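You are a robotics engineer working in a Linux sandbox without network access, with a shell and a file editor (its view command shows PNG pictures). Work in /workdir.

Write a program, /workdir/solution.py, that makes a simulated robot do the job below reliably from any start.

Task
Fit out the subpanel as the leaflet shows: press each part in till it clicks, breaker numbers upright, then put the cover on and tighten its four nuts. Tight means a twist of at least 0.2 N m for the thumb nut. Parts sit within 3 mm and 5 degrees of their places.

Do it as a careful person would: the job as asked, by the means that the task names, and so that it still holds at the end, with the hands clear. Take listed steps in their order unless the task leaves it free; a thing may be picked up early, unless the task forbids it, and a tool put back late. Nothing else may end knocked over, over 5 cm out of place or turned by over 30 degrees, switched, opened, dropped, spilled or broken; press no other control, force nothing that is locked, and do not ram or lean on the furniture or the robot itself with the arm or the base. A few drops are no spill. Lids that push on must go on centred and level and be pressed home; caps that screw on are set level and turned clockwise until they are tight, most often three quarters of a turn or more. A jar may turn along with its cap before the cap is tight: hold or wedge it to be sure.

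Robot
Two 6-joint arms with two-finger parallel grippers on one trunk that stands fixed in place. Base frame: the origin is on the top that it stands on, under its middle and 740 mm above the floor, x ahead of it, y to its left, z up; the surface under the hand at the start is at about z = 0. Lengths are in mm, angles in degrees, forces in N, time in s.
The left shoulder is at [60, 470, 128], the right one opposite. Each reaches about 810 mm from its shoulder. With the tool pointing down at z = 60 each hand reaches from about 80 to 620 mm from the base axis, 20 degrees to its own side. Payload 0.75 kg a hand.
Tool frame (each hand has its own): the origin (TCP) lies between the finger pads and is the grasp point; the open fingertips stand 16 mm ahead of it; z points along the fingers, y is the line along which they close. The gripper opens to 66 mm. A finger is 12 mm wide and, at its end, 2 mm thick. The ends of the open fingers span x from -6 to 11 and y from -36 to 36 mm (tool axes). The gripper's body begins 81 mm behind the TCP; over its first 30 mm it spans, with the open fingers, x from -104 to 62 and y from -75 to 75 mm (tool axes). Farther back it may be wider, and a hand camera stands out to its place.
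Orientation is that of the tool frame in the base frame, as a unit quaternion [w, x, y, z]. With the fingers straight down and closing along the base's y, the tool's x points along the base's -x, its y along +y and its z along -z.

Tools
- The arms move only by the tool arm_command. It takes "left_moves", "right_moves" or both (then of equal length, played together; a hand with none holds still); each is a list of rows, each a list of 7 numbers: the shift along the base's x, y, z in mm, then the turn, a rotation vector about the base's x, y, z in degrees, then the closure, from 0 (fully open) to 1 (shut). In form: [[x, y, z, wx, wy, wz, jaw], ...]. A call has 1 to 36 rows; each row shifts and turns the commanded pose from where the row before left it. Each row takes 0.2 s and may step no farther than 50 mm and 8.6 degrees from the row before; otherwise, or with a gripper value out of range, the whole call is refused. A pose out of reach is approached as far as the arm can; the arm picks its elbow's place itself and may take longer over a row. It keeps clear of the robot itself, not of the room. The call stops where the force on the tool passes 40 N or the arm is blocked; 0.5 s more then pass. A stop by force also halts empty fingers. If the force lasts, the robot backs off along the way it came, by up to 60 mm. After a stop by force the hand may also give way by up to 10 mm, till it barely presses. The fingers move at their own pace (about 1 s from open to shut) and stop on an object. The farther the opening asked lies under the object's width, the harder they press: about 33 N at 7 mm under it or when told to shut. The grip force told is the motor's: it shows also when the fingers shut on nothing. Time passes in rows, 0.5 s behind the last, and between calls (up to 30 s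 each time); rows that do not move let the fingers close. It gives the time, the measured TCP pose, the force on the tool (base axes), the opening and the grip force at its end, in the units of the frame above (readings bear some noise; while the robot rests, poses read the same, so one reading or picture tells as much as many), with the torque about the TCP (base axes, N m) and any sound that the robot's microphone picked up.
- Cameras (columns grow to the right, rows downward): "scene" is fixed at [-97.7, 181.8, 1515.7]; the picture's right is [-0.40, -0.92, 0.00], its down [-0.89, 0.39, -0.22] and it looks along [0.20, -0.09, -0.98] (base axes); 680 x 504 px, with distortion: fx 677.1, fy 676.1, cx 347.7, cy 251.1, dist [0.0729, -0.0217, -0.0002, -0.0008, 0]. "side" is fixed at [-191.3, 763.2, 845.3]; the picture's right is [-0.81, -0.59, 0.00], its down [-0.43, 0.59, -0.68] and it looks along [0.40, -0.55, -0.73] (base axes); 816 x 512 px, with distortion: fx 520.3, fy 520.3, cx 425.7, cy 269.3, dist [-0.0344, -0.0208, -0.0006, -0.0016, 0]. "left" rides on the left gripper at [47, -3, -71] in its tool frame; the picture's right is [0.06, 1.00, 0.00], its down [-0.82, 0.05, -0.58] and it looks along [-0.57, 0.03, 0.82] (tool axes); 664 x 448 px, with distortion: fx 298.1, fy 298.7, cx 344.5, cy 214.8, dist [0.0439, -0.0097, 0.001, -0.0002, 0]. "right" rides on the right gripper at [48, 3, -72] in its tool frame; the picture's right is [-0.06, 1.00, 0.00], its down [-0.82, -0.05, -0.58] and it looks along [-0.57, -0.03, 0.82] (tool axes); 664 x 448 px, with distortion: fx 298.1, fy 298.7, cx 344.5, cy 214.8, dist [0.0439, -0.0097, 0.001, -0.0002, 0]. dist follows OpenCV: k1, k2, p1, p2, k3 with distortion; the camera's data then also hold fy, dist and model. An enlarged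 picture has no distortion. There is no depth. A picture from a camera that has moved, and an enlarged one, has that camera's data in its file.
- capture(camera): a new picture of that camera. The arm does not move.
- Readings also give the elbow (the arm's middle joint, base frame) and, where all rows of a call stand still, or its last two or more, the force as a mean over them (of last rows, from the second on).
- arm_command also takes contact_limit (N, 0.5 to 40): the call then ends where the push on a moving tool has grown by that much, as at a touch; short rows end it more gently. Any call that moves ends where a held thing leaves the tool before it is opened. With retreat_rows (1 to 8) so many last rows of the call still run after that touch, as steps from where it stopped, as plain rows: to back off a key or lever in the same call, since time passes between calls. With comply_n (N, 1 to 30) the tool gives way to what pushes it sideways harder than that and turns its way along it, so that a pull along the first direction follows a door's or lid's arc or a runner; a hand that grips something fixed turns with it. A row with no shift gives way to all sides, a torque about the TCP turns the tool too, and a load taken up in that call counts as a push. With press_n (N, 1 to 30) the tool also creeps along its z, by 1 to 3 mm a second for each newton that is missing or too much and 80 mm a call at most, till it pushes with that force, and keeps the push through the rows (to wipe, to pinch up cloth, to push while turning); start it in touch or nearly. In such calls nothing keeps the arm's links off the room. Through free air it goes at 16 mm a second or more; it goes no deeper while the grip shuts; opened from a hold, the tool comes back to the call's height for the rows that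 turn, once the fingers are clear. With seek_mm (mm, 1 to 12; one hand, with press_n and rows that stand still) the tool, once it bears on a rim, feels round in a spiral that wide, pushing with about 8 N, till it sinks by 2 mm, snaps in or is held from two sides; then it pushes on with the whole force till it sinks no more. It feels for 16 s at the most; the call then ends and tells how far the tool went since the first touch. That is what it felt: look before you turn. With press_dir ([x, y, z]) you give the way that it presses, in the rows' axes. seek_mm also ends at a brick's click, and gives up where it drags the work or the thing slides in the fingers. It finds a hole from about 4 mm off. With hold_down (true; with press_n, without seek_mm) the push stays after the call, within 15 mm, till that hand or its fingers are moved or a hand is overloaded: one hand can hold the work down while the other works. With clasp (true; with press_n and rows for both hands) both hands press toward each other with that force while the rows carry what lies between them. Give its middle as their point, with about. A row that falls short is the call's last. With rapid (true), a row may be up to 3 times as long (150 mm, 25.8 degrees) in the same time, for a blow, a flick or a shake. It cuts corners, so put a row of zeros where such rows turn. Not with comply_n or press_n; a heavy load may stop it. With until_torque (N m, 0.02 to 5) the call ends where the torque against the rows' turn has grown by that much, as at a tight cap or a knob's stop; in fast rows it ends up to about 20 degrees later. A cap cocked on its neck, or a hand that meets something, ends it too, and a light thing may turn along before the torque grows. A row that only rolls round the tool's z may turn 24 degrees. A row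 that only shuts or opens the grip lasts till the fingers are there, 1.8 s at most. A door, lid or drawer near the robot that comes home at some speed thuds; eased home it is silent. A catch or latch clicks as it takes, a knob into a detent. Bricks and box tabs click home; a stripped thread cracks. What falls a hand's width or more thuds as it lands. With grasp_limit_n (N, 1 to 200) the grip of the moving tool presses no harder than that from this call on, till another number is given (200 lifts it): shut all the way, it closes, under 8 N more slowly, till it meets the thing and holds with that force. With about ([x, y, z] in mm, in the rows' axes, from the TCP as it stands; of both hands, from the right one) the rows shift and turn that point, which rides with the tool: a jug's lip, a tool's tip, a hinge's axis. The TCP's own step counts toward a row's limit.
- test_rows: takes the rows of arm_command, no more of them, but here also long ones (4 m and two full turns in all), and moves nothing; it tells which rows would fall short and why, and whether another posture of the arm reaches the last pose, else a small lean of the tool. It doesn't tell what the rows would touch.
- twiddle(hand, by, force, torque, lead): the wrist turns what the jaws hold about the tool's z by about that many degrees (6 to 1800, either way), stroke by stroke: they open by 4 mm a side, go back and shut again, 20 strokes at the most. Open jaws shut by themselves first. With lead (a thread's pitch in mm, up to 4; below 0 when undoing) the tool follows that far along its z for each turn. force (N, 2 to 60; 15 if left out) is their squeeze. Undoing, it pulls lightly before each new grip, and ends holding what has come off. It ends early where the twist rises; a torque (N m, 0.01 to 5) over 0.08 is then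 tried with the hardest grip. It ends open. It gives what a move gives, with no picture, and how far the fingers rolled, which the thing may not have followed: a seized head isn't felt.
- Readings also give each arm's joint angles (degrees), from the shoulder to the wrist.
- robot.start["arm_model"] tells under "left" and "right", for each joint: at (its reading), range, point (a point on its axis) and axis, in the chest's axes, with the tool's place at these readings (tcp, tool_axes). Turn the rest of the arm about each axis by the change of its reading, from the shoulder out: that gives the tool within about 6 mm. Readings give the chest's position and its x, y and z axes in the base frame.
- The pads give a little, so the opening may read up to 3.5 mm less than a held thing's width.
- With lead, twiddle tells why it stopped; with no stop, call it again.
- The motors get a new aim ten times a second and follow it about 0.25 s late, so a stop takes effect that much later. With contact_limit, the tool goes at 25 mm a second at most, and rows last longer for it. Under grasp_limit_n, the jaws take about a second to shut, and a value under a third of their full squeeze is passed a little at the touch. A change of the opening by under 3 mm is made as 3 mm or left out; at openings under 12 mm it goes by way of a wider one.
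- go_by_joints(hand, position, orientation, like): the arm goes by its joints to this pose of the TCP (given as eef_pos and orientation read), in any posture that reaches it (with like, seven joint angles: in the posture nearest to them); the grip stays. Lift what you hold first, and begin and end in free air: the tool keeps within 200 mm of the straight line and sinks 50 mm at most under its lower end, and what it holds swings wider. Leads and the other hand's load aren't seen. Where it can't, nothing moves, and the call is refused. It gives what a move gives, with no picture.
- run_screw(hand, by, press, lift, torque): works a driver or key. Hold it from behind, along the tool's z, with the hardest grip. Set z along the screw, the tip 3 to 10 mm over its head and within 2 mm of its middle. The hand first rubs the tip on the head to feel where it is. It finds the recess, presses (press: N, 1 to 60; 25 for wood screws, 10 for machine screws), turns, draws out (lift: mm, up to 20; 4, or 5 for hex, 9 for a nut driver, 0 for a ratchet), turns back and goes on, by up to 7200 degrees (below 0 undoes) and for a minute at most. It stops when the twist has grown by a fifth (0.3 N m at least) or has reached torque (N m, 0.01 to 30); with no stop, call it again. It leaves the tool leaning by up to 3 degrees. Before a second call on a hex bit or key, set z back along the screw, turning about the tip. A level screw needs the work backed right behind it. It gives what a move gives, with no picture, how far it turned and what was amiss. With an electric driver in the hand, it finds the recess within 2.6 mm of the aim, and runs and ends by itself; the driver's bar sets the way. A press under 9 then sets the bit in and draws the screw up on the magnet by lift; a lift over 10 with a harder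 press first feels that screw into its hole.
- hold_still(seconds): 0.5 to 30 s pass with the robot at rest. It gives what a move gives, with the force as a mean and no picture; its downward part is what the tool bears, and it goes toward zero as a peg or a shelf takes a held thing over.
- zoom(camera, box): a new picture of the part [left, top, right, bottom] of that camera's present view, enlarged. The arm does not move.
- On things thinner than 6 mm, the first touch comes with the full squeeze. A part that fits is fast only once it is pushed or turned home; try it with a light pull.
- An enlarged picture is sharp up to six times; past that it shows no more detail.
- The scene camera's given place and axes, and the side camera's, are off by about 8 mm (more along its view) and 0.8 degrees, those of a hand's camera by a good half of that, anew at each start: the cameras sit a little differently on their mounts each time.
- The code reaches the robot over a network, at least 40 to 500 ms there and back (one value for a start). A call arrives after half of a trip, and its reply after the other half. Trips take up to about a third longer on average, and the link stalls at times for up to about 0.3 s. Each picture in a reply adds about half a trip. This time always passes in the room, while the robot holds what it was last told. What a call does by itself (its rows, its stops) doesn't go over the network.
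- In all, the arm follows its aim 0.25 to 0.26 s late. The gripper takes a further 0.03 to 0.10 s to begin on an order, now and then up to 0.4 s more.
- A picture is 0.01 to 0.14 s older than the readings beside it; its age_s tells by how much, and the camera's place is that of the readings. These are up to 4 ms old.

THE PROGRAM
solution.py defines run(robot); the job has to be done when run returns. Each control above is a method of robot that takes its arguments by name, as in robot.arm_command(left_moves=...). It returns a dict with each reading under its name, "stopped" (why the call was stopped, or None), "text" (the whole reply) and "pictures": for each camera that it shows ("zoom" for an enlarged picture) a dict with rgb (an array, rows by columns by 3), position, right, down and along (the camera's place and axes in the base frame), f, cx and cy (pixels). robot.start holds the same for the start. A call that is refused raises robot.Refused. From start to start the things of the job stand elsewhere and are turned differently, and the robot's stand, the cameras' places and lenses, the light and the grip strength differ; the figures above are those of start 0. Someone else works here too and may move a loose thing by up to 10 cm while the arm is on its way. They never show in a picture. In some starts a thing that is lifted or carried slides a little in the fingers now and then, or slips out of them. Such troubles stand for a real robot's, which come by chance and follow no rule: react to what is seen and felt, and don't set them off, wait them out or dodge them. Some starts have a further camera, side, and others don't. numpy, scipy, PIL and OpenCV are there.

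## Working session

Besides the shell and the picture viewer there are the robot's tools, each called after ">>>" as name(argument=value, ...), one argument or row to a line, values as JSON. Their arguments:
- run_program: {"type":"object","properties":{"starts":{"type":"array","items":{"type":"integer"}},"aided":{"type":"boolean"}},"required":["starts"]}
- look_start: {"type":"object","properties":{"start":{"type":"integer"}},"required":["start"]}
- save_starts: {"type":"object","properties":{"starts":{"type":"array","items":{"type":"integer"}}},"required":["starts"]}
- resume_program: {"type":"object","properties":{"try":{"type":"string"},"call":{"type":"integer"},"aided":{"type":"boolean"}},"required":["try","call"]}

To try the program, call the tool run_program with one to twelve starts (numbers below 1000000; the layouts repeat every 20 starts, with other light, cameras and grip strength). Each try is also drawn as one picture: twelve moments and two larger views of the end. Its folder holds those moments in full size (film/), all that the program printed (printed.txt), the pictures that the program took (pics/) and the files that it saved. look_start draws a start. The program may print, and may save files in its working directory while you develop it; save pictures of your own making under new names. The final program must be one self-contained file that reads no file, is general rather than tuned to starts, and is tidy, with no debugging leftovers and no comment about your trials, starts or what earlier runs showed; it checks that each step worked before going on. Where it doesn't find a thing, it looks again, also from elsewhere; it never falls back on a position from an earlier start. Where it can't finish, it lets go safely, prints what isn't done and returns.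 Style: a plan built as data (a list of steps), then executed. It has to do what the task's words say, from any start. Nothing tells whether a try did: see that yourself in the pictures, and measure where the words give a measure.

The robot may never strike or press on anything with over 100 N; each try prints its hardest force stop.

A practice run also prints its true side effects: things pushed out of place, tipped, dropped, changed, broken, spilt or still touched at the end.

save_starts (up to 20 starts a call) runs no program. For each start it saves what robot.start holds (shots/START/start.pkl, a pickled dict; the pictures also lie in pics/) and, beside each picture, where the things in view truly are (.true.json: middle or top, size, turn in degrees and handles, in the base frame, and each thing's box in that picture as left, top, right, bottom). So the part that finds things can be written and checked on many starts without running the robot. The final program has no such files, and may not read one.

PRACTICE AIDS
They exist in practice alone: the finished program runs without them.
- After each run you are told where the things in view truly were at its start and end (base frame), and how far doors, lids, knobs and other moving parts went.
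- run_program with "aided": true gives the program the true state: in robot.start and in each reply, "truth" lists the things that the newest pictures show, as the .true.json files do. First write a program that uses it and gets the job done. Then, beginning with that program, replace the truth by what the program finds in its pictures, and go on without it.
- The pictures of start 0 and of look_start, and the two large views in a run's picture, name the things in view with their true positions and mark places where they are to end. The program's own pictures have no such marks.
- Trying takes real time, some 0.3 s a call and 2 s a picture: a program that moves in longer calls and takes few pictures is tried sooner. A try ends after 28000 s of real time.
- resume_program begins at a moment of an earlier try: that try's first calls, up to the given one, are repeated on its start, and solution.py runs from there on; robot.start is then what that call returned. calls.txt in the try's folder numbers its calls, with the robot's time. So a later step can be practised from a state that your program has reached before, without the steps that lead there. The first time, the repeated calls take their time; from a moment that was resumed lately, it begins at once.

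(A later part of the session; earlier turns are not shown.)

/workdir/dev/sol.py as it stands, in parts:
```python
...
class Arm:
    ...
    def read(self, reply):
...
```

```bash
cd /workdir; ls runs/040_start121 runs/040_start121/pics; cat runs/040_start121/log.txt | cut -c1-200 | head -40; cat src/c_find.py
```

```text
runs/040_start121:
calls.txt
ck_21.pkl
ck_42.pkl
film
film.png
log.txt
pics
printed.txt
replies.pkl
solution.py

runs/040_start121/pics:
000_left.json
000_left.png
000_right.json
000_right.png
000_scene.json
000_scene.png
000_side.json
000_side.png
003_left.json
003_left.png
007_right.json
007_right.png
014_scene.json
014_scene.png
015_zoom.json
015_zoom.png
016_zoom.json
016_zoom.png
017_zoom.json
017_zoom.png
018_zoom.json
018_zoom.png
019_zoom.json
019_zoom.png
020_zoom.json
020_zoom.png
021_zoom.json
021_zoom.png
022_zoom.json
022_zoom.png
029_left.json
029_left.png
032_right.json
032_right.png
039_scene.json
039_scene.png
040_zoom.json
040_zoom.png
041_zoom.json
041_zoom.png
042_zoom.json
042_zoom.png
043_zoom.json
043_zoom.png
044_zoom.json
044_zoom.png
045_zoom.json
045_zoom.png
046_zoom.json
046_zoom.png
047_zoom.json
047_zoom.png
#1 reset [-0.01 -0.   -1.21  0.12  0.37  0.02] [-1.97  0.38 -1.12  0.11 -0.22  0.02]
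#4 reset [ 0.01 -0.05 -1.23  0.09  0.33  0.  ] [-2.19 -0.73 -0.71 -0.05 -0.21 -0.04]
#21 FAILED ready the panel is not in sight
#21 checkpoint failed
#22 reset [-0.06 -0.05 -1.2   0.04  0.32  0.25] [-2.17 -0.42 -0.33  0.07 -0.15 -0.18]
#25 reset [-0.22 -0.07 -1.11  0.28  0.21  0.03] [-1.59  0.13 -1.   -0.2  -0.02  0.21]
#42 FAILED ready the panel is not in sight
#42 checkpoint failed


# ---------------------------------------------------------------- finding things

@lru_cache(None)
def top_view(kind):
    """The kind seen from above: the size of a cell, and for each height and colour the cells that show it."""
    points = kind.shape.points
    cell = max(2.0, np.ptp(points[:, :2], axis=0).max() / 50)
    n = int(np.linalg.norm(points[:, :2], axis=1).max() / cell) + 4
    x, y = (a.ravel() for a in np.mgrid[-n:n + 1, -n:n + 1] * cell)
    eye = np.array([0.01, 0.01, 1e4])
    depth, solid, _ = kind.shape.cast(eye, unit(np.c_[x, y, 0 * x] - eye))
    hit = np.isfinite(depth)
    keys = np.c_[np.round((eye[2] - depth[hit]) / (2 * cell)) * 2 * cell, kind.shape.colours[solid[hit]]]
    patches = []
    for key in np.unique(keys, axis=0):
        mask = np.zeros(len(x), np.float32)
        mask[hit] = (keys == key).all(1)
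        if mask.sum() > 0.03 * hit.sum():
            patches.append((key[0], tone(key[1:]), mask.reshape(2 * n + 1, -1)))
    return cell, patches


def alike(tones, expected):
    """How like the expected tones the seen ones are, from 0 to 1."""
    spread = (0.45, 0.2, 0.25) + np.abs(expected) * (0, 0.35, 0.35)
    return np.exp(-(((tones - expected) / spread) ** 2).sum(-1)).astype(np.float32)


def resembles(picture, points, expected):
    pixels = picture.pixels(points)
    return picture.inside(pixels) * alike(sample(picture.tones(1.2), pixels) - picture.tint, expected)


def suspects(pictures, kind, yaws):
    """The places on the table whose colours look most like the kind from above."""
    cell, patches = top_view(kind)
    n = len(patches[0][2]) // 2
    x, y = np.meshgrid(*(np.arange(low - n * cell, high + n * cell, cell) for low, high in TABLE.T), indexing="ij")
    whole = sum(mask for _, _, mask in patches)
    ring = cv2.dilate(whole, np.ones((7, 7))) - cv2.dilate(whole, np.ones((3, 3)))
    layers = []
    for z, colour, mask in patches:
        points = np.stack([x, y, z + 0 * x], -1)
        layer = np.max([resembles(picture, points, colour) for picture in pictures], 0)
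        layer[~pictures[0].inside(pictures[0].pixels(points))] = 0.6 * (kind is LEAFLET)  # its top may be out of view
        share = np.sqrt(mask.sum()) / sum(np.sqrt(m.sum()) for _, _, m in patches)
        layers.append((layer, share * (mask / mask.sum() - 0.7 * ring / ring.sum())))
    scores = np.array([sum(cv2.filter2D(layer, -1, cv2.warpAffine(mask, spin, mask.shape)) for layer, mask in layers)
                       for spin in (cv2.getRotationMatrix2D((n, n), yaw, 1) for yaw in yaws)])
    best = scores.max(0) * within(TABLE, np.dstack([x, y]))
    peaks = np.argwhere((best == cv2.dilate(best, np.ones((9, 9)))) & (best > 0.1))
    peaks = sorted(map(tuple, peaks), key=lambda p: -best[p])[:25]
    return [level(x[p], y[p], yaws[scores[:, p[0], p[1]].argmax()]) for p in peaks]


def measure(pictures, kind, T, spread, others=(), reaches=(8, 5, 3, 2), pivot=None):
    """Fits a thing that is near the pose T to the pictures: its pose and the share of its edges that are seen.
    spread is how far it may be off; without a pivot, along and about the base's axes through its middle."""
    pivot = inv(T) @ pose(apply(T, kind.shape.centre)) if pivot is None else pivot
    plain = fit(pictures, kind.shape, T, spread, others, reaches, pivot)[:2]
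    if plain[1] > 0.7 or (kind.shape.glaring.tops == kind.shape.tops).all():
        return plain
    glaring = fit(pictures, kind.shape.glaring, T, spread, [(shape.glaring, U) for shape, U in others], reaches, pivot)[:2]
    return max(plain, glaring, key=lambda trial: trial[1])


def slid(picture, kind, T, reach, others):
    """The pose, shifted level by up to reach mm to where the thing's edges agree best with the picture."""
    middle = apply(T, kind.shape.centre)
    ray = apply(sweep(picture, kind.shape, T, reach * picture.scale(T), others), kind.shape.centre) - picture.eye
    return shifted(T, *(picture.eye + ray * (middle - picture.eye)[2] / ray[2] - middle))


def footprint(shape, T):
    return cv2.convexHull(apply(T, shape.points)[:, :2].astype(np.float32))


def overlaps(shape, T, others):
    mine = footprint(shape, T)
    return any(cv2.intersectConvexConvex(mine, footprint(*other))[0] > 0.25 * cv2.contourArea(mine) for other in others)


def hue_match(picture, kind, T, others=()):
    """How well the colours of the thing's faces agree with the picture, from 0 to 1."""
    shape = kind.shape
    points, normals, solids = apply(T, shape.skin[0]), shape.skin[1] @ T[:3, :3].T, shape.skin[2]
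    facing = (normals * unit(picture.eye - points)).sum(1) * picture.shows(points, [(shape, T), *others])
    likeness = np.max([resembles(picture, points, look.tones(solids, normals[:, 2])) for look in (shape, shape.glaring)], 0)
    matches, weights = [0.0], [1e-3]
    for colour in np.unique(shape.colours, axis=0):
        mine = (shape.colours[solids] == colour).all(1) & (facing > 0.4)
        if mine.sum() > 3:
            matches.append(np.percentile(likeness[mine], 70))
            weights.append(np.sqrt(mine.sum()) * (0.2 + np.linalg.norm(tone(colour)[1:])))
    return np.average(matches, weights=weights)


def on_wood(picture, kind, T, others):
    """The share of a thing's surroundings in the picture that looks like the table, or like one of the others."""
    outline, scale = cv2.convexHull(picture.pixels(apply(T, kind.shape.points)).astype(np.float32))[:, 0], picture.scale(T)
    outward = np.array([(np.cos(a), np.sin(a)) for a in np.radians(range(0, 360, 10))])
    ring = outline[(outward @ outline.T).argmax(1)] + 7 * scale * outward
    ring = ring[picture.inside(ring) & np.isinf(trace(others, picture.eye, picture.rays(ring))[0])]
    yellowness = (sample(picture.tones(1.2), ring) - picture.tint - tone(WOOD))[:, 2] if len(ring) else np.zeros(1)
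    return np.mean(np.abs(yellowness) < 0.12)


def in_view(picture, kind, T, others=()):
    """The share of a thing that lies in the picture and behind none of the others."""
    return picture.shows(apply(T, kind.shape.points[::len(kind.shape.points) // 60 + 1]), others).mean()


def best_view(pictures, kind, T):
    return max(pictures, key=lambda picture: in_view(picture, kind, T) * picture.scale(T) ** 0.4)


def find(pictures, kind, others=(), count=1):
    """Up to count things of the kind that stand on the table, as (score, pose), the surest first."""
    step = 4 if top_view(kind)[0] > 2 else 12
    yaws = np.arange(-40, 41, step) if kind.faces_robot else np.arange(0, kind.period or 1, step)
    guesses = (T for T in suspects(pictures, kind, yaws)
               if not overlaps(kind.shape, T, others) and in_view(best_view(pictures, kind, T), kind, T, others) > 0.45)
    trials, found = [], []
    for guess in islice(guesses, count + 3):
        picture = best_view(pictures, kind, guess)
        first = int(np.clip(3 * top_view(kind)[0] * picture.scale(guess), 5, 24))
        for flip in (0, 180) if kind.period == 360 and not kind.faces_robot else (0,):
            T, score = measure([picture], kind, guess @ level(0, 0, flip), (10, 10, 1.5, 0.5, 0.5, 10), others,
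                               (first, first * 2 // 3, 5, 3, 2, 2))
            score *= 1 if kind.faces_robot or kind is COVER else min(1.2 * on_wood(picture, kind, T, others), 1) ** 2
            trials.append((score * hue_match(picture, kind, T, others), level(T[0, 3], T[1, 3], yaw_of(T))))
    for score, T in sorted(trials, key=lambda trial: -trial[0]):
        if not overlaps(kind.shape, T, [*others, *((kind.shape, place) for _, place in found)]):
            found.append((score, T))
    return found[:count]


@lru_cache(None)
def contours(kind):
    """Directions all round a thing, and for each 60 points on the edges that show from there: their places about
    the middle, their directions and the share of all edges that they stand for."""
    shape, z, found = kind.shape, np.linspace(-0.995, 0.995, 300), []
    views = np.c_[np.sqrt(1 - z * z)[:, None] * np.c_[np.cos(359 * z), np.sin(359 * z)], z]
    for eye in shape.centre + views * (150 + 2 * shape.radius):
        points, tangents, _ = shape.outline(eye)
        rays = unit(points - eye)
        across = np.cross(tangents, rays)
        sides = [shape.cast(eye, unit(points + side * unit(across) - eye)) for side in (0.6, -0.6)]
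        steps = np.subtract(*(np.c_[np.minimum(depth, 1e4) / 4, normal, shape.colours[solid]] for depth, solid, normal in sides))
        open_to_view = shape.cast(eye, rays)[0] > np.linalg.norm(points - eye, axis=1) - 0.3
        shown = np.flatnonzero(open_to_view & (np.linalg.norm(steps, axis=1) > 1))
        some = shown[np.linspace(0, len(shown) - 1, 60).astype(int)]
        shares = np.linalg.norm(across[some], axis=1) * len(shown) / len(points)
        found.append((points[some] - shape.centre, tangents[some], shares))
    return views, *map(np.array, zip(*found))


def lines(tones):
    """For each of twelve directions, the pixels that lie on an edge across it."""
    dx, dy = (cv2.Sobel(tones, -1, *order, scale=1 / 8) for order in ((1, 0), (0, 1)))
    y, x = np.mgrid[-5:6, -5:6]
    for a, b in np.float32([(np.cos(angle), np.sin(angle)) for angle in np.radians(range(0, 180, 15))]):
        along = np.exp(-(a * x + b * y) ** 2 / 0.5 - (a * y - b * x) ** 2 / 12)
        slope, aslant = (np.sqrt(cv2.filter2D(steps, -1, along / along.sum()) ** 2 @ np.ones(3, np.float32))
                         for steps in (a * dx + b * dy, a * dy - b * dx))
        flanks = [cv2.warpAffine(slope, np.float32([[1, 0, by * a], [0, 1, by * b]]), slope.shape[::-1]) for by in (1, -1, 3, -3)]
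        ridge = (slope >= np.maximum(*flanks[:2])) & (slope > 0.006 + 0.35 * sum(flanks[2:])) & (aslant < 0.27 * slope + 0.002)
        line = cv2.connectedComponents(np.uint8(ridge))[1]
        yield ridge & (np.bincount(line.ravel(), np.minimum(slope, 0.05).ravel())[line] > 0.22)


class Survey:
    """Tells, for every second pixel of a picture, how well a scene explains it. If there is an earlier picture
    of the same view, with the scene as it was then, it stands in for the scene wherever that is unchanged."""

    def __init__(self, picture, scene, earlier=None, then=()):
        seen = picture.tones(1.2)[::2, ::2]
        self.picture, self.scene, self.seen = picture, scene, seen - picture.tint
        self.rays = picture.rays(np.indices(seen.shape[:2])[::-1].transpose(1, 2, 0) * 2.0)
        depth, expected = trace(scene + picture.hand, picture.eye, self.rays.reshape(-1, 3))
        self.depth = np.minimum(depth.reshape(seen.shape[:2]), picture.eye[2] / np.maximum(-self.rays[..., 2], 0.05))
        self.expected = np.float32(expected.reshape(seen.shape))
        shade = np.clip(self.seen - self.expected, (-0.4, 0, 0), 0)
        self.explained = cv2.dilate(alike(self.seen, self.expected + shade), np.ones((3, 3)))
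        high = (picture.eye[2] + self.rays[..., 2] * self.depth > 140).astype(np.uint8)
        self.open = cv2.dilate(high, np.ones((9, 9) if picture.hand else (3, 3))) == 0
        if earlier:
            moved = ~np.isclose(trace(then, picture.eye, self.rays.reshape(-1, 3))[0], depth).reshape(seen.shape[:2])
            change = seen - earlier.tones(1.2)[::2, ::2]
            same = np.exp(-(((change - np.median(change, axis=(0, 1))) / 0.1) ** 2).sum(-1))
            self.explained = np.where(cv2.dilate(moved.astype(np.uint8), np.ones((7, 7))), self.explained,
                                      np.maximum(same, 0.5 * self.explained))

    @cached_property
    def to_lines(self):
        """For each direction and pixel, how far away the nearest edge is that the scene does not account for."""
        drawn = cv2.GaussianBlur(cv2.resize(self.expected, self.picture.size), (0, 0), 1.2)
        return np.array([cv2.distanceTransform(np.uint8(~seen) | cv2.dilate(np.uint8(known), np.ones((7, 7))), cv2.DIST_L2, 3)
                         for seen, known in zip(lines(self.picture.tones(0.7)), lines(drawn))])

    def cells(self, pixels):
        return tuple(np.clip(pixels[..., 1 - i] / 2 + 0.5, 0, size - 1).astype(int) for i, size in enumerate(self.depth.shape))

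    def confirms(self, kind, T):
        """Whether the picture looks as it should where it shows a thing of the scene."""
        points = apply(T, kind.shape.skin[0])
        points = points[self.picture.shows(points, self.scene)]
        return len(points) < 20 or sample(self.explained, self.picture.pixels(points) / 2).mean() > 0.55

    @lru_cache(4)
    def evidence(self, kind):
        """For each pixel and each solid of the kind: how much better that solid explains it than the scene does."""
        solids = np.arange(len(kind.shape.colours))
        likeness = np.max([alike(self.seen[:, :, None], look.tones(solids, 0 * solids + upward))
                           for look, upward in ((kind.shape, 0.2), (kind.shape, 1), (kind.shape.glaring, 1))], 0)
        return np.log((likeness + 0.12) / (self.explained[..., None] + 0.12)).astype(np.float32)

    def sees(self, turns, middles, points):
        """Where these points about a thing's middle show, for each of many poses, and whether they do."""
        cloud = middles[..., None, :] + points @ turns.swapaxes(-1, -2)
        pixels = self.picture.pixels(cloud)
        near = np.sqrt((cloud - self.picture.eye) ** 2 @ np.ones(3)) < self.depth[self.cells(pixels)] + 4
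        return pixels, near & self.picture.inside(pixels)

    def coloured(self, kind, turns, middles):
        """The evidence of the colours for each of many poses of a thing that is not in the scene."""
        points, normals, solids = (column[::4] for column in kind.shape.skin)
        pixels, shown = self.sees(turns, middles, points - kind.shape.centre)
        facing = np.maximum((unit(self.picture.eye - middles)[..., None, :] @ turns @ normals.T)[..., 0, :], 0)
        return (shown * facing * self.evidence(kind)[(*self.cells(pixels), solids)]).mean(-1)

    def outlined(self, kind, turns, middles, blur):
        """The evidence of the edges, whatever their tones, that lie within about blur pixels of the thing's."""
        views, points, tangents, shares = contours(kind)
        view = ((self.picture.eye - middles)[..., None, :] @ turns @ views.T)[..., 0, :].argmax(-1)
        pixels, shown = self.sees(turns, middles, points[view])
        along = self.sees(turns, middles, points[view] + tangents[view])[0] - pixels
        direction = np.round(np.arctan2(-along[..., 0], along[..., 1]) * 12 / np.pi).astype(int) % 12
        x, y = np.moveaxis(np.clip(pixels + 0.5, 0, self.picture.size - 1).astype(int), -1, 0)
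        return (shown * shares[view] * (1 / (1 + (self.to_lines[direction, y, x] / blur) ** 2) - 0.3)).mean(-1)

    def supports(self, kind, turns, middles, blur):
        return self.outlined(kind, turns, middles, blur) + 0.5 * self.coloured(kind, turns, middles)

    def strangers(self, kind):
        """The patches on the table that the scene does not explain and that have the kind's colours: (strength, place)."""
        places = self.picture.eye + self.rays * (self.depth - kind.shape.size[2] / 3)[..., None]
        size = kind.shape.radius * self.picture.focal[0] / np.median(self.depth) / 2
        large = np.bincount(kind.shape.skin[2], minlength=len(kind.shape.colours)) > 40
        strength = self.open * within(TABLE, places) * np.maximum(self.evidence(kind)[..., large].max(-1), 0)
        strength = cv2.GaussianBlur(strength, (0, 0), 0.45 * size, borderType=cv2.BORDER_CONSTANT)
        peaks = (strength == cv2.dilate(strength, np.ones((int(size) + 3,) * 2))) & (strength > 0.15)
        return list(zip(strength[peaks], places[peaks]))


def resting_poses(surveys, kind, place):
    """The likeliest poses of a thing that lies on the scene near the place, flat or leaning. From each face down
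    and each turn, random steps climb toward a pose that covers the evidence and lies low."""
    shape, random = kind.shape, np.random.default_rng(0)
    inner, scale = (shape.skin[0] - shape.centre)[::2], np.mean([survey.picture.scale(pose(place)) for survey in surveys])
    relief = Relief(surveys[0].scene, place + 3 * shape.radius * np.array([[-1], [1]]))
    faces = [(0, 0, 0), (90, 0, 0), (180, 0, 0), (-90, 0, 0), (0, 90, 0), (0, -90, 0)]
    faces = faces[:1] if kind is COVER else faces if kind.period == 360 else faces[:3] + faces[5:] * bool(kind.period)
    leans = np.repeat([False, True], [8 * len(faces), 32 * len(faces)])
    turns = np.array([turn(random.normal(size=3) * lean * (6 if kind is COVER else 25))
                      @ turn(0, 0, 45 * i) @ turn(faces[i // 8 % len(faces)]) for i, lean in enumerate(leans)])
    middles = np.tile(place, (len(turns), 1))
    for count, spread in enumerate(np.geomspace(1, 0.02, 28)):
        steps = random.normal(size=(len(turns), 20, 6)) * spread * np.r_[[0.35 * shape.radius] * 3, 16, 16, 20]
        steps *= random.random(steps.shape) < 0.7
        steps[:, 0], steps[~leans, :, 3:5] = 0, 0
        twists = Rotation.from_rotvec(steps[..., 3:].reshape(-1, 3), degrees=True).as_matrix()
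        turns = twists.reshape(-1, 20, 3, 3) @ turns[:, None]
        middles, play = middles[:, None] + steps[..., :3], 4 * leans[:, None] * (count > 10)
        lifts = relief.lift(middles[:, :, None] + inner @ turns.swapaxes(2, 3) * (0.85, 0.85, 1))
        middles[..., 2] += lifts - np.clip(lifts, -play, play)
        blur = 1.2 + 0.15 * spread * shape.radius * scale
        merits = np.mean([survey.supports(kind, turns, middles, blur) for survey in surveys], 0)
        merits += 0.01 * ~leans[:, None] - 0.03 * middles[..., 2] / shape.radius
        rows = np.argsort(-merits.max(1))[:len(turns) // 2 + 6 if count in (4, 9, 14) else None]
        best = rows, merits.argmax(1)[rows]
        turns, middles, leans = turns[best], middles[best], leans[rows]
    poses = [pose(middle, R) @ pose(-shape.centre) for middle, R in zip(middles, turns)]
    return [T for i, T in enumerate(poses) if all(differ(kind, T, other) for other in poses[:i])]


def differ(kind, A, B):
    """Whether two poses of a thing are clearly not the same."""
    marks = np.eye(3)[0 if kind.period else 2:] * kind.shape.radius + kind.shape.centre
    twins = [B, B @ level(0, 0, 180)] if kind.period == 180 else [B]
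    return all(np.abs(apply(A, marks) - apply(twin, marks)).max() > 0.35 * kind.shape.radius for twin in twins)


def matches(pictures, kind, place, others):
    """The poses near the place in which close pictures show a thing of the kind, each with its evidence."""
    surveys, twins = [Survey(picture, others) for picture in pictures], [T for shape, T in others if shape is kind.shape]
    for T in resting_poses(surveys, kind, place)[:8]:
        evidence = np.mean([survey.supports(kind, T[:3, :3], apply(T, kind.shape.centre), 1.5) for survey in surveys])
        FEATURES.append((T, evidence))  #DBG
        if evidence > 0.065 and all(differ(kind, T, twin) for twin in twins):
            yield evidence, T


def identify(pictures, kind, place, others):
    """How a thing lies that is near the place, or None if it is not there. The tones tell its ends apart."""
    def merit(match):
        fits = (measure([picture], kind, match[1], (1, 1, 0.5, 0.1, 0.1, 0.3), others, (6, 4, 3, 2)) for picture in pictures)
        return match[0] + 0.15 * np.mean([score for _, score in fits])

    return max(matches(pictures, kind, place, others), key=merit, default=(0, None))[1]
FEATURES = []  #DBG
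```

```bash
cd /workdir; awk '/checkpoint cover/{f=1} /checkpoint thumb nut 1/{f=0} f' runs/040_start102/log.txt | grep -v "settle" | cut -c1-190 | awk '!/lower (4|6) /' | head -150
```

```text
#418 checkpoint cover
#418 route cover left True tilt 0.26 0.86 2.56 [310.35 421.94  -9.23] [336.86  49.58   0.3 ]
#421 reset [ 0.24 -0.32  0.16 -0.02 -0.43 -0.03] [ 3.54 -0.17  5.85 -0.25 -0.61  0.29]
#422 spot cover 0.9 0.91 [0.32 0.   0.86 0.02 0.16 0.04]
#426 gripped cover 11.7 [-0.02 -0.88 -0.24  0.28  0.08  0.31]
#427 standing 0.71 [ 0.05 -0.59  0.03 -0.01  0.02 -0.94] [0.47 0.45 0.97 0.11 0.18 1.03]
#429 hold cover 0.86 0.64 [ 0.23  0.   -0.1  -0.    0.03 -0.13]
#436 lower 8 [-0.57  1.11 14.13 -0.24 -0.13  0.03] [-1.1   0.65  9.23] [0. 0.]
#439 hold cover 0.79 1.14 [ 0.18 -0.    0.1   0.2   0.24 -0.03]
#448 lower 8 [-1.4   0.02 14.03 -0.1  -0.25  0.07] [ 1.21 -2.4  10.38] [ 0.25 -0.75]
#451 hold cover 0.79 1.36 [ 0.19 -0.24  0.09 -0.19  0.12  0.23]
#460 lower 8 [ 0.32  0.59 14.15 -0.19 -0.08  0.06] [ 0.54 -0.95 12.74] [ 0.75 -0.25]
#463 hold cover 0.82 1.17 [ 0.17 -0.12  0.14  0.17  0.24  0.14]
#468 lower 8 [-0.39 -1.88 14.18 -0.12 -0.3  -0.02] [-1.07  0.92  9.24] [-0.5  -1.25]
#471 hold cover 0.82 1.1 [ 0.12 -0.11  0.21 -0.    0.34  0.13]
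#476 lower 8 [ 1.38  0.76 14.05  0.12  0.01 -0.04] [-1.5   1.15  8.81] [1.5  0.25]
#479 hold cover 0.8 1.32 [ 0.27 -0.24  0.06 -0.22  0.06  0.22]
#486 lower 8 [ 2.32 -1.98 14.18  0.02  0.18  0.02] [-1.02  1.2  11.05] [ 1.5 -1. ]
#489 hold cover 0.8 4.06 [ 0.26 -0.5  -3.71  0.03 -0.08  0.1 ]
#494 lower 8 [-2.08  0.7  14.28 -0.   -0.15 -0.19] [-1.05  0.82  8.17] [-1.75  1.25]
#497 hold cover 0.8 0.86 [-0.04  0.32  0.19 -0.06  0.23  0.08]
#502 lower 8 [ 0.46 -1.66 13.88 -0.11 -0.26 -0.02] [-0.65 -0.28 12.51] [-0.25 -1.  ]
#505 hold cover 0.79 1.61 [-0.05  0.36  0.38  0.1   0.43  0.18]
#511 lower 8 [ 1.36  2.35 13.62 -0.03 -0.34 -0.16] [-1.63  1.29  9.81] [0.5  2.25]
#514 hold cover 0.8 2.03 [-0.07 -0.01  0.44  0.14  0.52  0.22]
#523 lower 8 [-2.3  -1.39 13.69 -0.32 -0.38 -0.22] [-0.68  0.41  9.93] [-2.   -1.25]
#526 hold cover 0.79 2.72 [-0.09  0.58  0.49  0.38  0.57 -0.  ]
#532 lower 8 [-0.98  2.49 14.18 -0.32 -0.15  0.18] [-0.54  0.28  9.77] [-0.75  2.25]
#535 hold cover 0.76 1.87 [-0.   -0.2   0.25  0.36  0.32  0.03]
#535 FAILED cover the cover does not go into its place
#539 hold cover 0.71 1.23 [-0.04 -0.15  0.09  0.33  0.04  0.16]
#541 put [371.05 471.59   4.16  -0.39  -0.68  89.91] 2.02 [-3.8  0.1 17.1]
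#548 checkpoint failed
#564 lost ['cover']
#564 lead cover [465.75 474.37   7.43]
#570 found [370.5  471.37  20.69] [0.01 0.06 1.  ] [-0.    1.   -0.06] False
#570 GRADE cover True at [371. 471.  21.] tilt 3 yaw 90 | truth None ev [2.74 0.7 ] cpu 11
#570 route cover left True tilt 3.25 0.01 2.56 [370.37 470.69  90.21] [336.86  49.58   0.3 ]
#572 reset [-0.21 -0.29  0.13  0.09 -0.37  0.08] [ 2.37 -0.75  5.95  0.13 -0.52 -0.2 ]
#573 spot cover 0.8 0.9 [-0.52  0.31 -0.47 -0.52 -0.39  0.13]
#576 gripped cover 11.7 [-0.06 -0.58  1.26  0.21  0.52  0.07]
#577 standing 0.65 [ 0.28 -0.55  0.01  0.02 -0.01 -0.98] [ 0.17  0.3  -0.12 -0.45  0.74  1.02]
#579 hold cover 0.4 6.78 [-0.37  5.04 -0.04  0.03  1.69  0.32]
#586 lower 8 [ 1.34 -0.93 20.02 -0.73 -0.51  0.21] [-1.95  2.27 15.53] [0. 0.]
#589 hold cover 0.79 9.05 [ 0.13 -0.29 -4.77  1.53  0.12  0.42]
#597 lower 8 [-0.68 -0.52 15.45 -0.54 -0.19  0.1 ] [-0.61  0.57 15.28] [-0.75  0.  ]
#600 hold cover 0.81 4.07 [ 0.14  0.51 -0.29  1.13 -0.4  -0.03]
#609 lower 8 [ 0.75  1.23 15.3  -0.69 -0.43 -0.1 ] [-0.62 -0.4  12.55] [0.  1.5]
#612 hold cover 0.81 3.43 [0.03 0.15 0.06 1.26 0.05 0.02]
#621 lower 8 [ 0.07 -1.9  15.09 -0.85 -0.52 -0.06] [-0.97  0.46 12.49] [-0.25 -1.5 ]
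#624 hold cover 0.77 5.05 [-0.06  0.42  0.2   1.63  0.29 -0.1 ]
#631 lower 8 [-0.71  0.75 15.49 -0.11 -0.44 -0.07] [ 0.58 -0.88 11.68] [-1.5  0.5]
#634 hold cover 0.37 7.8 [-0.52  4.17 -0.44  0.91  1.75  0.12]
#643 lower 8 [-1.18 -2.05 20.67 -1.03 -0.68  0.03] [ 1.38 -2.21 14.47] [-1.5 -1. ]
#646 hold cover 0.69 9.29 [-0.03  0.4  -5.47  1.38  0.12 -0.  ]
#652 lower 8 [ 3.13 -0.13 15.52 -0.36 -0.26 -0.15] [-1.29 -0.02 11.56] [2.   0.25]
#655 hold cover 0.81 3.13 [-0.04  0.19 -0.36  0.85 -0.28 -0.02]
#660 lower 8 [-2.8  -0.52 15.26 -0.68 -0.37 -0.13] [ 0.34 -1.3  13.12] [-2.   -0.25]
#663 hold cover 0.8 3.51 [ 0.04  0.21 -0.03  1.29 -0.05  0.18]
#668 lower 8 [ 0.7   1.82 15.17 -0.77 -0.63 -0.13] [ 0.46 -1.35 12.38] [0.   2.25]
#671 hold cover 0.8 3.82 [-0.06  0.51  0.1   1.33  0.12 -0.06]
#676 lower 8 [ 0.88 -0.78 15.57 -0.31 -0.22  0.02] [-1.47  0.24 12.12] [ 0.5  -0.75]
#679 hold cover 0.82 2.69 [ 0.04  0.05 -0.07  0.94 -0.06  0.19]
#686 lower 8 [-1.35  1.22 15.27 -0.65 -0.35  0.09] [-1.09 -0.01  8.62] [-1.5  2. ]
#689 hold cover 0.81 3.51 [ 0.03  0.28 -0.1   1.23 -0.11  0.05]
#689 FAILED cover the cover does not go into its place
#693 hold cover 0.73 0.68 [ 0.08 -0.06  0.06  0.08 -0.07  0.16]
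#695 put [372.58 473.     5.08  -0.85  -0.81  90.24] 2.28 [-6.2 -0.6 21.2]
#702 checkpoint failed
#718 lost ['cover']
#718 lead cover [467.6  474.62   7.43]
#724 found [371.05 471.7   19.54] [0.01 0.06 1.  ] [-0.01  1.   -0.06] False
#724 GRADE cover True at [371. 472.  20.] tilt 3 yaw 91 | truth None ev [2.82 0.76] cpu 8
#724 route cover left True tilt 3.43 0.01 2.56 [370.96 470.97  90.49] [336.86  49.58   0.3 ]
#726 reset [-0.33 -0.27  0.09  0.12 -0.25  0.04] [ 2.62 -1.51  5.75  0.27 -0.74 -0.57]
#727 spot cover 0.81 0.9 [-0.53  0.43  0.48 -0.31 -0.25  0.08]
#731 gripped cover 11.7 [ 1.02  0.05 -0.73 -0.02 -0.04  0.07]
#732 standing 0.73 [ 0.52 -1.98  0.04 -0.02  0.01  0.14] [ 0.07  1.62  0.93 -0.1   0.52 -0.13]
#734 hold cover 0.79 1.52 [ 0.14 -0.22  0.01 -0.52  0.    0.13]
```

```bash
cd /workdir; cat > /tmp/cov.py <<'EOF'
import glob,re,numpy as np
np.set_printoptions(precision=2,suppress=True,linewidth=200)
num=lambda s:np.array([float(x) for x in s.split()])
for f in sorted(glob.glob('runs/0[34]*/log.txt')):
    L=open(f).read().split('\n'); on=False; recs=[]
    for l in L:
        if 'gripped' in l:
            on='gripped cover' in l
            if on: recs.append(dict(low=[],hold=[]))
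        if not on: continue
        v=[num(x) for x in re.findall(r'\[([-\d\s.e+]*)\]',l)]
        if ' standing ' in l: recs[-1].update(score=l.split()[2],st=v[0],bias=v[1])
        if ' lower ' in l: recs[-1]['low'].append((l.split()[2],v[0]))
        if ' hold ' in l: recs[-1]['hold'].append(v[0])
    for r in recs:
        if not r['low']: continue
        tries=sum(n=='4' for n,_ in r['low'])
        print(f[5:-8].ljust(13),r['score'].ljust(4),'st',r['st'][[0,1,5]],'bias',r['bias'],'tries',tries,'end',r['low'][-1][1])
EOF
python /tmp/cov.py
```

```text
030_start40   0.75 st [ 0.28  0.21 -0.43] bias [ 0.07 -2.79  0.09  0.24  0.06  0.18] tries 1 end [-0.21  1.18  1.31  0.51  0.29 -0.42]
030_start42   0.63 st [-0.27  0.72 -0.3 ] bias [-0.03 -1.27  0.04 -0.55 -0.02 -0.15] tries 1 end [-1.48  1.4   1.5   0.86  0.9  -0.38]
030_start43   0.66 st [-0.18  0.35 -0.21] bias [ 0.05 -1.39  0.02  0.12  0.05 -0.04] tries 1 end [ 0.34  1.16  0.99  0.19 -0.11 -0.06]
030_start44   0.65 st [-0.17  0.6  -0.55] bias [ 0.08 -2.31  0.17  0.15  0.18  0.22] tries 1 end [-0.59  1.41 -0.07  0.21 -0.56 -0.46]
030_start45   0.69 st [-0.16 -0.04 -0.18] bias [ 0.2  -0.04  0.39  0.14  0.01 -0.31] tries 1 end [-1.12  0.67  0.17 -0.03 -0.21 -0.29]
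030_start47   0.73 st [-0.19 -1.44 -0.04] bias [0.12 0.22 0.08 0.16 0.13 0.14] tries 1 end [-1.54 -0.26  0.86  0.68  0.4  -0.29]
031_start50   0.82 st [ 0.18 -1.65 -0.19] bias [ 0.08 -0.65  0.55  0.22  0.18  0.37] tries 6 end [-0.64 -1.28  0.39  0.7   0.15 -0.61]
031_start51   0.88 st [ 0.16 -0.69 -0.25] bias [ 0.14  0.81  0.41 -0.08  0.13  0.21] tries 1 end [ 1.39 -1.36  0.05 -0.21 -0.49 -0.35]
031_start54   0.82 st [ 0.06 -1.2  -0.38] bias [ 0.16 -1.57  0.25  0.2   0.46  0.4 ] tries 1 end [-0.56  0.78  1.48  0.86  0.35 -0.38]
031_start55   0.78 st [-0.31 -1.67  0.11] bias [ 0.33  0.86  0.34 -0.19  0.4  -0.17] tries 2 end [-0.56 -0.66  1.05 -0.06  0.17 -0.14]
031_start56   0.71 st [-0.52  0.29 -0.09] bias [ 0.18 -0.73  0.   -0.02  0.48 -0.12] tries 2 end [-0.86  1.77  1.46 -0.19  0.19 -0.35]
031_start57   0.82 st [-0.27 -0.35  0.42] bias [ 0.09 -0.93  0.38  0.26  0.39 -0.46] tries 1 end [-0.77  0.42  0.39 -0.13 -0.32 -0.17]
031_start59   0.84 st [-0.21  0.21 -0.05] bias [ 0.08 -0.28  0.43  0.14  0.27  0.02] tries 1 end [ 0.09  1.38  1.01  0.85  0.43 -0.35]
036_start1    0.64 st [ 0.03 -0.2   0.58] bias [ 0.01  1.46 -0.03  0.5   0.08 -0.21] tries 1 end [-1.17 -1.55  0.31 -0.68 -0.96  0.64]
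036_start15   0.64 st [0. 0. 0.] bias [ 0.32 -0.31  3.44 -1.12 -1.95  0.23] tries 9 end [-0.32  1.5  -0.35  0.46 -0.45 -0.08]
036_start3    0.69 st [ 0.35 -0.73 -0.18] bias [ 0.03  0.12 -0.11  0.57 -0.05 -0.02] tries 1 end [-0.28  0.3   1.36  0.33  0.24 -0.43]
036_start5    0.64 st [ 0.06  2.14 -0.42] bias [-0.2  -1.38 -0.05  0.13 -0.17  0.15] tries 1 end [-0.26  3.44  1.01  0.49 -0.4  -0.4 ]
037_start80   0.71 st [ 0.15 -1.35  0.22] bias [-0.06 -0.3   0.58  0.18  0.28 -0.05] tries 1 end [ 0.75  0.26  0.63  0.92  0.06 -0.07]
037_start81   0.57 st [0.19 0.11 0.51] bias [-0.01  1.8  -0.27  0.13  0.06 -0.24] tries 1 end [-0.07 -2.05 -0.12 -0.96 -0.44  0.86]
037_start82   0.79 st [-0.41 -0.65 -0.06] bias [ 0.11 -0.7   0.58  0.22  0.36  0.01] tries 1 end [-1.84  0.69  0.04  0.28  0.31 -0.18]
037_start83   0.85 st [ 0.02  0.71 -0.5 ] bias [ 0.04 -0.6  -0.15 -0.07  0.33  0.31] tries 1 end [ 0.2   1.51  1.4   0.86 -0.12 -0.33]
037_start84   0.8  st [-0.32 -0.92 -0.44] bias [ 0.09  0.41  0.19 -0.29  0.69  0.4 ] tries 2 end [-1.23  0.41  0.8   0.45  0.08 -0.42]
037_start85   0.74 st [-0.18 -1.64  0.44] bias [-0.01  1.18  0.67 -0.09  0.37 -0.22] tries 1 end [-0.93 -0.37  0.62 -0.02 -0.14  0.13]
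037_start86   0.83 st [-0.15  0.23 -0.02] bias [ 0.42 -0.42  0.36  0.1   0.42 -0.06] tries 1 end [-0.33  1.74  0.92  0.93  0.14 -0.16]
037_start87   0.75 st [ 0.21 -1.39 -0.3 ] bias [ 0.11 -0.08  0.54  0.58  0.4  -0.09] tries 1 end [-0.47 -0.37  0.25  0.67 -0.13 -0.19]
037_start88   0.86 st [-0.24 -1.55  0.08] bias [ 0.1  -1.03  0.61  0.33  0.44 -0.13] tries 3 end [-0.   -0.48  0.92  0.46  0.16  0.13]
037_start89   0.77 st [-0.41  1.57 -0.04] bias [ 0.03 -2.18  0.2   0.32  0.43  0.07] tries 1 end [-1.18  2.99  1.31  0.94  0.45 -0.4 ]
040_start101  0.62 st [0. 0. 0.] bias [0.22 1.94 0.99 0.04 0.13 0.04] tries 1 end [-1.81 -0.93  0.   -0.78  0.09  0.74]
040_start102  0.71 st [ 0.05 -0.59 -0.94] bias [0.47 0.45 0.97 0.11 0.18 1.03] tries 11 end [-0.98  2.49 14.18 -0.32 -0.15  0.18]
040_start102  0.65 st [ 0.28 -0.55 -0.98] bias [ 0.17  0.3  -0.12 -0.45  0.74  1.02] tries 11 end [-1.35  1.22 15.27 -0.65 -0.35  0.09]
040_start102  0.73 st [ 0.52 -1.98  0.14] bias [ 0.07  1.62  0.93 -0.1   0.52 -0.13] tries 1 end [-0.31 -0.52  0.66  0.5  -0.01 -0.3 ]
040_start104  0.78 st [-0.21 -0.72  0.  ] bias [ 0.   -1.36 -0.16  0.07  0.22  0.17] tries 1 end [-1.06  0.95  1.34  0.4   0.2  -0.43]
040_start107  0.86 st [-0.2   0.41 -0.07] bias [ 0.19 -1.92  0.43  0.4   0.38 -0.12] tries 1 end [-1.28  1.96  0.95  0.98  0.61 -0.05]
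040_start108  0.81 st [-0.24  0.3   0.05] bias [ 0.23 -1.45  0.07  0.16  0.44 -0.17] tries 1 end [-1.16  1.5   0.79  0.13 -0.58  0.18]
```

View /workdir/runs/040_start121/pics/014_scene.png

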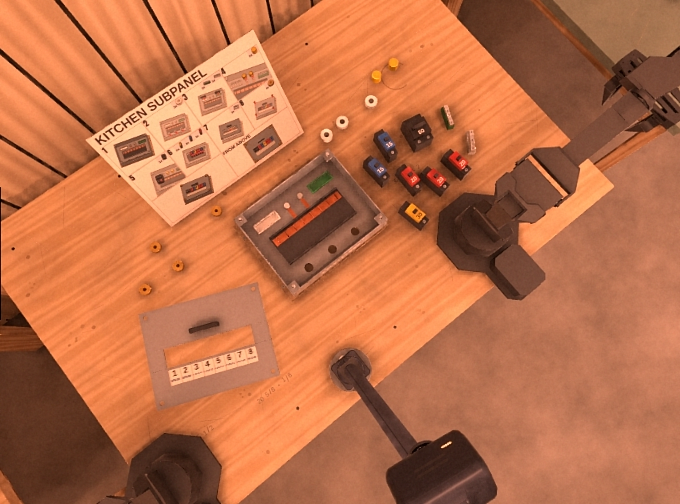

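```bash
cd /workdir; sed -n 1,215p src/a_geo.py
```

```text
# ---------------------------------------------------------------- poses

def pose(position=(0, 0, 0), rotation=None):
    T = np.eye(4)
    T[:3, 3] = position
    if rotation is not None:
        T[:3, :3] = rotation
    return T


def turn(*degrees):
    """Rotation matrix of a rotation vector in degrees."""
    return Rotation.from_rotvec(np.ravel(degrees).astype(float), degrees=True).as_matrix()


def angles(R):
    return Rotation.from_matrix(R[:3, :3]).as_rotvec(degrees=True)


def inv(T):
    return pose(-T[:3, :3].T @ T[:3, 3], T[:3, :3].T)


def apply(T, points):
    return np.asarray(points, float) @ T[:3, :3].T + T[:3, 3]


def nudge(six):
    return pose(six[:3], turn(six[3:]))


def six(T):
    return np.r_[T[:3, 3], angles(T)]


def gap(A, B):
    """The shift and turn, in base axes, that lead from pose A to pose B."""
    return np.r_[B[:3, 3] - A[:3, 3], angles(B[:3, :3] @ A[:3, :3].T)]


def shifted(T, *shift):
    return pose(shift) @ T


def level(x, y, yaw=0.0, z=0.0):
    return pose((x, y, z), turn(0, 0, yaw))


def yaw_of(T):
    return np.degrees(np.arctan2(T[1, 0], T[0, 0]))


def square(axes):
    """The rotation nearest to these three axes."""
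    u, _, v = np.linalg.svd(np.array(axes, float).T)
    return u @ v


def unit(v):
    return v / np.maximum(np.linalg.norm(v, axis=-1, keepdims=True), 1e-9)


# ---------------------------------------------------------------- shapes

WOOD, WHITE, BLACK, DARK, GREY = (160, 138, 104), (210, 210, 208), (55, 55, 57), (62, 63, 66), (135, 140, 148)
YELLOW, RED, BLUE, GREEN, COPPER = (200, 163, 42), (168, 60, 58), (58, 90, 150), (50, 108, 66), (190, 110, 65)
METALS = STEEL, TIN, BRASS, SHEET = (185, 187, 191), (165, 165, 166), (158, 120, 54), (135, 142, 155)


def tone(rgb):
    """Colours in a space where a change of light is only an offset: brightness and two hues."""
    mix = np.array([[0.2, 0.2, 0.2], [0.7, -0.7, 0.0], [0.4, 0.4, -0.8]], np.float32)
    return np.log(np.asarray(rgb, np.float32) + 14) @ mix.T


BOX_EDGES = [(a, a | bit) for bit in (1, 2, 4) for a in range(8) if not a & bit]
BOX_FACES = [(0, 2, 6, 4), (1, 3, 7, 5), (0, 1, 5, 4), (2, 3, 7, 6), (0, 1, 3, 2), (4, 5, 7, 6)]


def box(x, y, z, colour, weight=1.0):
    return np.array([(a, b, c) for c in z for b in y for a in x], float), colour, weight


class Shape:
    """Six-sided blocks (8 corners, colour, weight) and upright drums (x, y, radius, low, high, colour, weight)."""

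    def __init__(self, blocks=(), drums=(), spacing=3.0):
        self.corners = np.array([b[0] for b in blocks], float).reshape(-1, 8, 3)
        self.drums = np.array([d[:5] for d in drums], float).reshape(-1, 5)
        solids = list(blocks) + list(drums)
        self.colours = np.array([s[-2] for s in solids], float)
        self.tops = self.colours  # their colours where they face up
        self.weights = np.array([s[-1] for s in solids], float)
        faces = self.corners[:, BOX_FACES]
        normals = unit(np.cross(faces[:, :, 2] - faces[:, :, 0], faces[:, :, 3] - faces[:, :, 1]))
        outward = faces.mean(2) - self.corners.mean(1)[:, None]
        self.normals = normals * np.sign((normals * outward).sum(-1, keepdims=True))
        self.offsets = (self.normals * faces.mean(2)).sum(-1)
        points, tangents, owner = [], [], []

        def steps(length):
            n = max(1, int(round(length / spacing)))
            return (np.arange(n)[:, None] + 0.5) / n

        for i, c in enumerate(self.corners):
            for a, b in BOX_EDGES:
                t = steps(np.linalg.norm(c[b] - c[a]))
                points.append(c[a] + t * (c[b] - c[a]))
                tangents.append(np.tile(unit(c[b] - c[a]), (len(t), 1)))
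                owner += [i] * len(t)
        for i, (x, y, r, low, high) in enumerate(self.drums):
            for z in (low, high):
                a = 2 * np.pi * steps(2 * np.pi * r + 10 * spacing)[:, 0]
                points.append(np.c_[x + r * np.cos(a), y + r * np.sin(a), z + 0 * a])
                tangents.append(np.c_[-np.sin(a), np.cos(a), 0 * a])
                owner += [len(self.corners) + i] * len(a)
        self.points, self.tangents, self.owner = np.vstack(points), np.vstack(tangents), np.array(owner)
        self.size = np.ptp(self.points, axis=0)
        self.centre = self.points.min(0) + self.size / 2
        self.radius = np.linalg.norm(self.points - self.centre, axis=1).max() + spacing

    @cached_property
    def glaring(self):
        """The same shape with a lamp mirrored in its metal."""
        twin, metal = copy(self), [[tuple(colour) in METALS] for colour in self.colours]
        twin.tops = np.where(metal, np.minimum(1.7 * self.colours, 255), self.colours)
        return twin

    def tones(self, solids, upward):
        upward = np.clip(upward, 0, 1)[..., None]
        return tone(0.7 * (1 - upward) * self.colours[solids] + upward * self.tops[solids])

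    @cached_property
    def skin(self):
        """About 400 points spread over the surface, with their normals and the numbers of their solids."""
        cell, found = np.sqrt(self.size @ np.roll(self.size, 1) / 230), []
        ticks = np.arange(-self.radius // cell, self.radius // cell + 1) * cell + cell / 2
        for axis, across, along in (sign * np.roll(np.eye(3), k, 0) for k in range(3) for sign in (1, -1)):
            eye = self.centre + 1e4 * axis
            rays = unit(np.array([a * across + b * along for a in ticks for b in ticks]) - 1e4 * axis)
            depth, solid, normal = self.cast(eye, rays)
            hit = np.isfinite(depth)
            found.append((eye + depth[hit, None] * rays[hit], normal[hit], solid[hit]))
        return [np.concatenate(column) for column in zip(*found)]

    def outline(self, eye):
        """Points on the edges, with the drums' flanks as seen from eye: places, directions, weights."""
        points, tangents, owner = [self.points], [self.tangents], [self.owner]
        for i, (x, y, r, low, high) in enumerate(self.drums):
            away = np.hypot(eye[0] - x, eye[1] - y)
            side = np.arccos(min(r / max(away, 1e-6), 1.0))
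            a = np.arctan2(eye[1] - y, eye[0] - x) + np.repeat([side, -side], 5)
            z = np.tile(low + (high - low) * np.linspace(0.15, 0.85, 5), 2)
            points.append(np.c_[x + r * np.cos(a), y + r * np.sin(a), z])
            tangents.append(np.tile([0.0, 0.0, 1.0], (10, 1)))
            owner.append(np.full(10, len(self.corners) + i))
        return np.vstack(points), np.vstack(tangents), self.weights[np.concatenate(owner)]

    def distance(self, points):
        """About how far the nearest of the points lies outside the shape."""
        nearest = [(np.einsum("bfk,nk->nbf", self.normals, points) - self.offsets).max(-1).min(initial=np.inf)]
        for x, y, r, low, high in self.drums:
            aside = np.hypot(points[:, 0] - x, points[:, 1] - y) - r
            nearest.append(np.max([aside, low - points[:, 2], points[:, 2] - high], 0).min())
        return min(nearest)

    def cast(self, eye, rays):
        """Where rays from eye first meet the shape: distance, solid and surface normal."""
        n, rays = len(rays), np.where(np.abs(rays) < 1e-9, 1e-9, rays)
        depth, solid, normal = np.full(n, np.inf), np.zeros(n, int), np.zeros((n, 3))
        for i, (normals, offsets) in enumerate(zip(self.normals, self.offsets)):
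            rate = normals @ rays.T
            t = (offsets - normals @ eye)[:, None] / np.where(np.abs(rate) < 1e-12, 1e-12, rate)
            entry = np.where(rate < 0, t, -np.inf)
            near, far = entry.max(0), np.where(rate >= 0, t, np.inf).min(0)
            hit = (near <= far) & (near > 0) & (near < depth)
            depth[hit], solid[hit], normal[hit] = near[hit], i, normals[entry[:, hit].argmax(0)]
        flat = (rays[:, :2] ** 2).sum(1)
        for i, (x, y, r, low, high) in enumerate(self.drums):
            off = eye[:2] - (x, y)
            middle = -(rays[:, :2] @ off) / flat
            half = middle ** 2 - (off @ off - r * r) / flat
            root = np.sqrt(np.maximum(half, 0))
            a, b = (low - eye[2]) / rays[:, 2], (high - eye[2]) / rays[:, 2]
            near = np.maximum(middle - root, np.minimum(a, b))
            hit = (half > 0) & (near <= np.minimum(middle + root, np.maximum(a, b))) & (near > 0) & (near < depth)
            flank = np.c_[(off + near[hit, None] * rays[hit, :2]) / r, np.zeros(hit.sum())]
            lid = np.outer(-np.sign(rays[hit, 2]), (0, 0, 1))
            depth[hit], solid[hit] = near[hit], len(self.corners) + i
            normal[hit] = np.where((near > middle - root)[hit, None], lid, flank)
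        return depth, solid, normal


# ---------------------------------------------------------------- pictures

TABLE = np.array([[-40, -700], [680, 700]])  # the corners of the area where things may be
WORKTOP = np.array([[50, -510], [560, 600]])  # and of that where they may be put


def within(area, points):
    return ((points[..., :2] >= area[0]) & (points[..., :2] <= area[1])).all(-1)


class Picture:
    """A camera's picture with its lens and its place. hand lists the fingers that show in it."""

    def __init__(self, data):
        self.rgb = np.asarray(data["rgb"])
        self.size = np.array(self.rgb.shape[1::-1])
        self.focal = np.array([data["f"], data.get("fy", data["f"])], float)
        self.centre = np.array([data["cx"], data["cy"]], float) - 0.5
        self.dist = np.asarray(data.get("dist", np.zeros(5)), float)
        self.place = pose(data["position"], square([data["right"], data["down"], data["along"]]))
        self.hand = []
```

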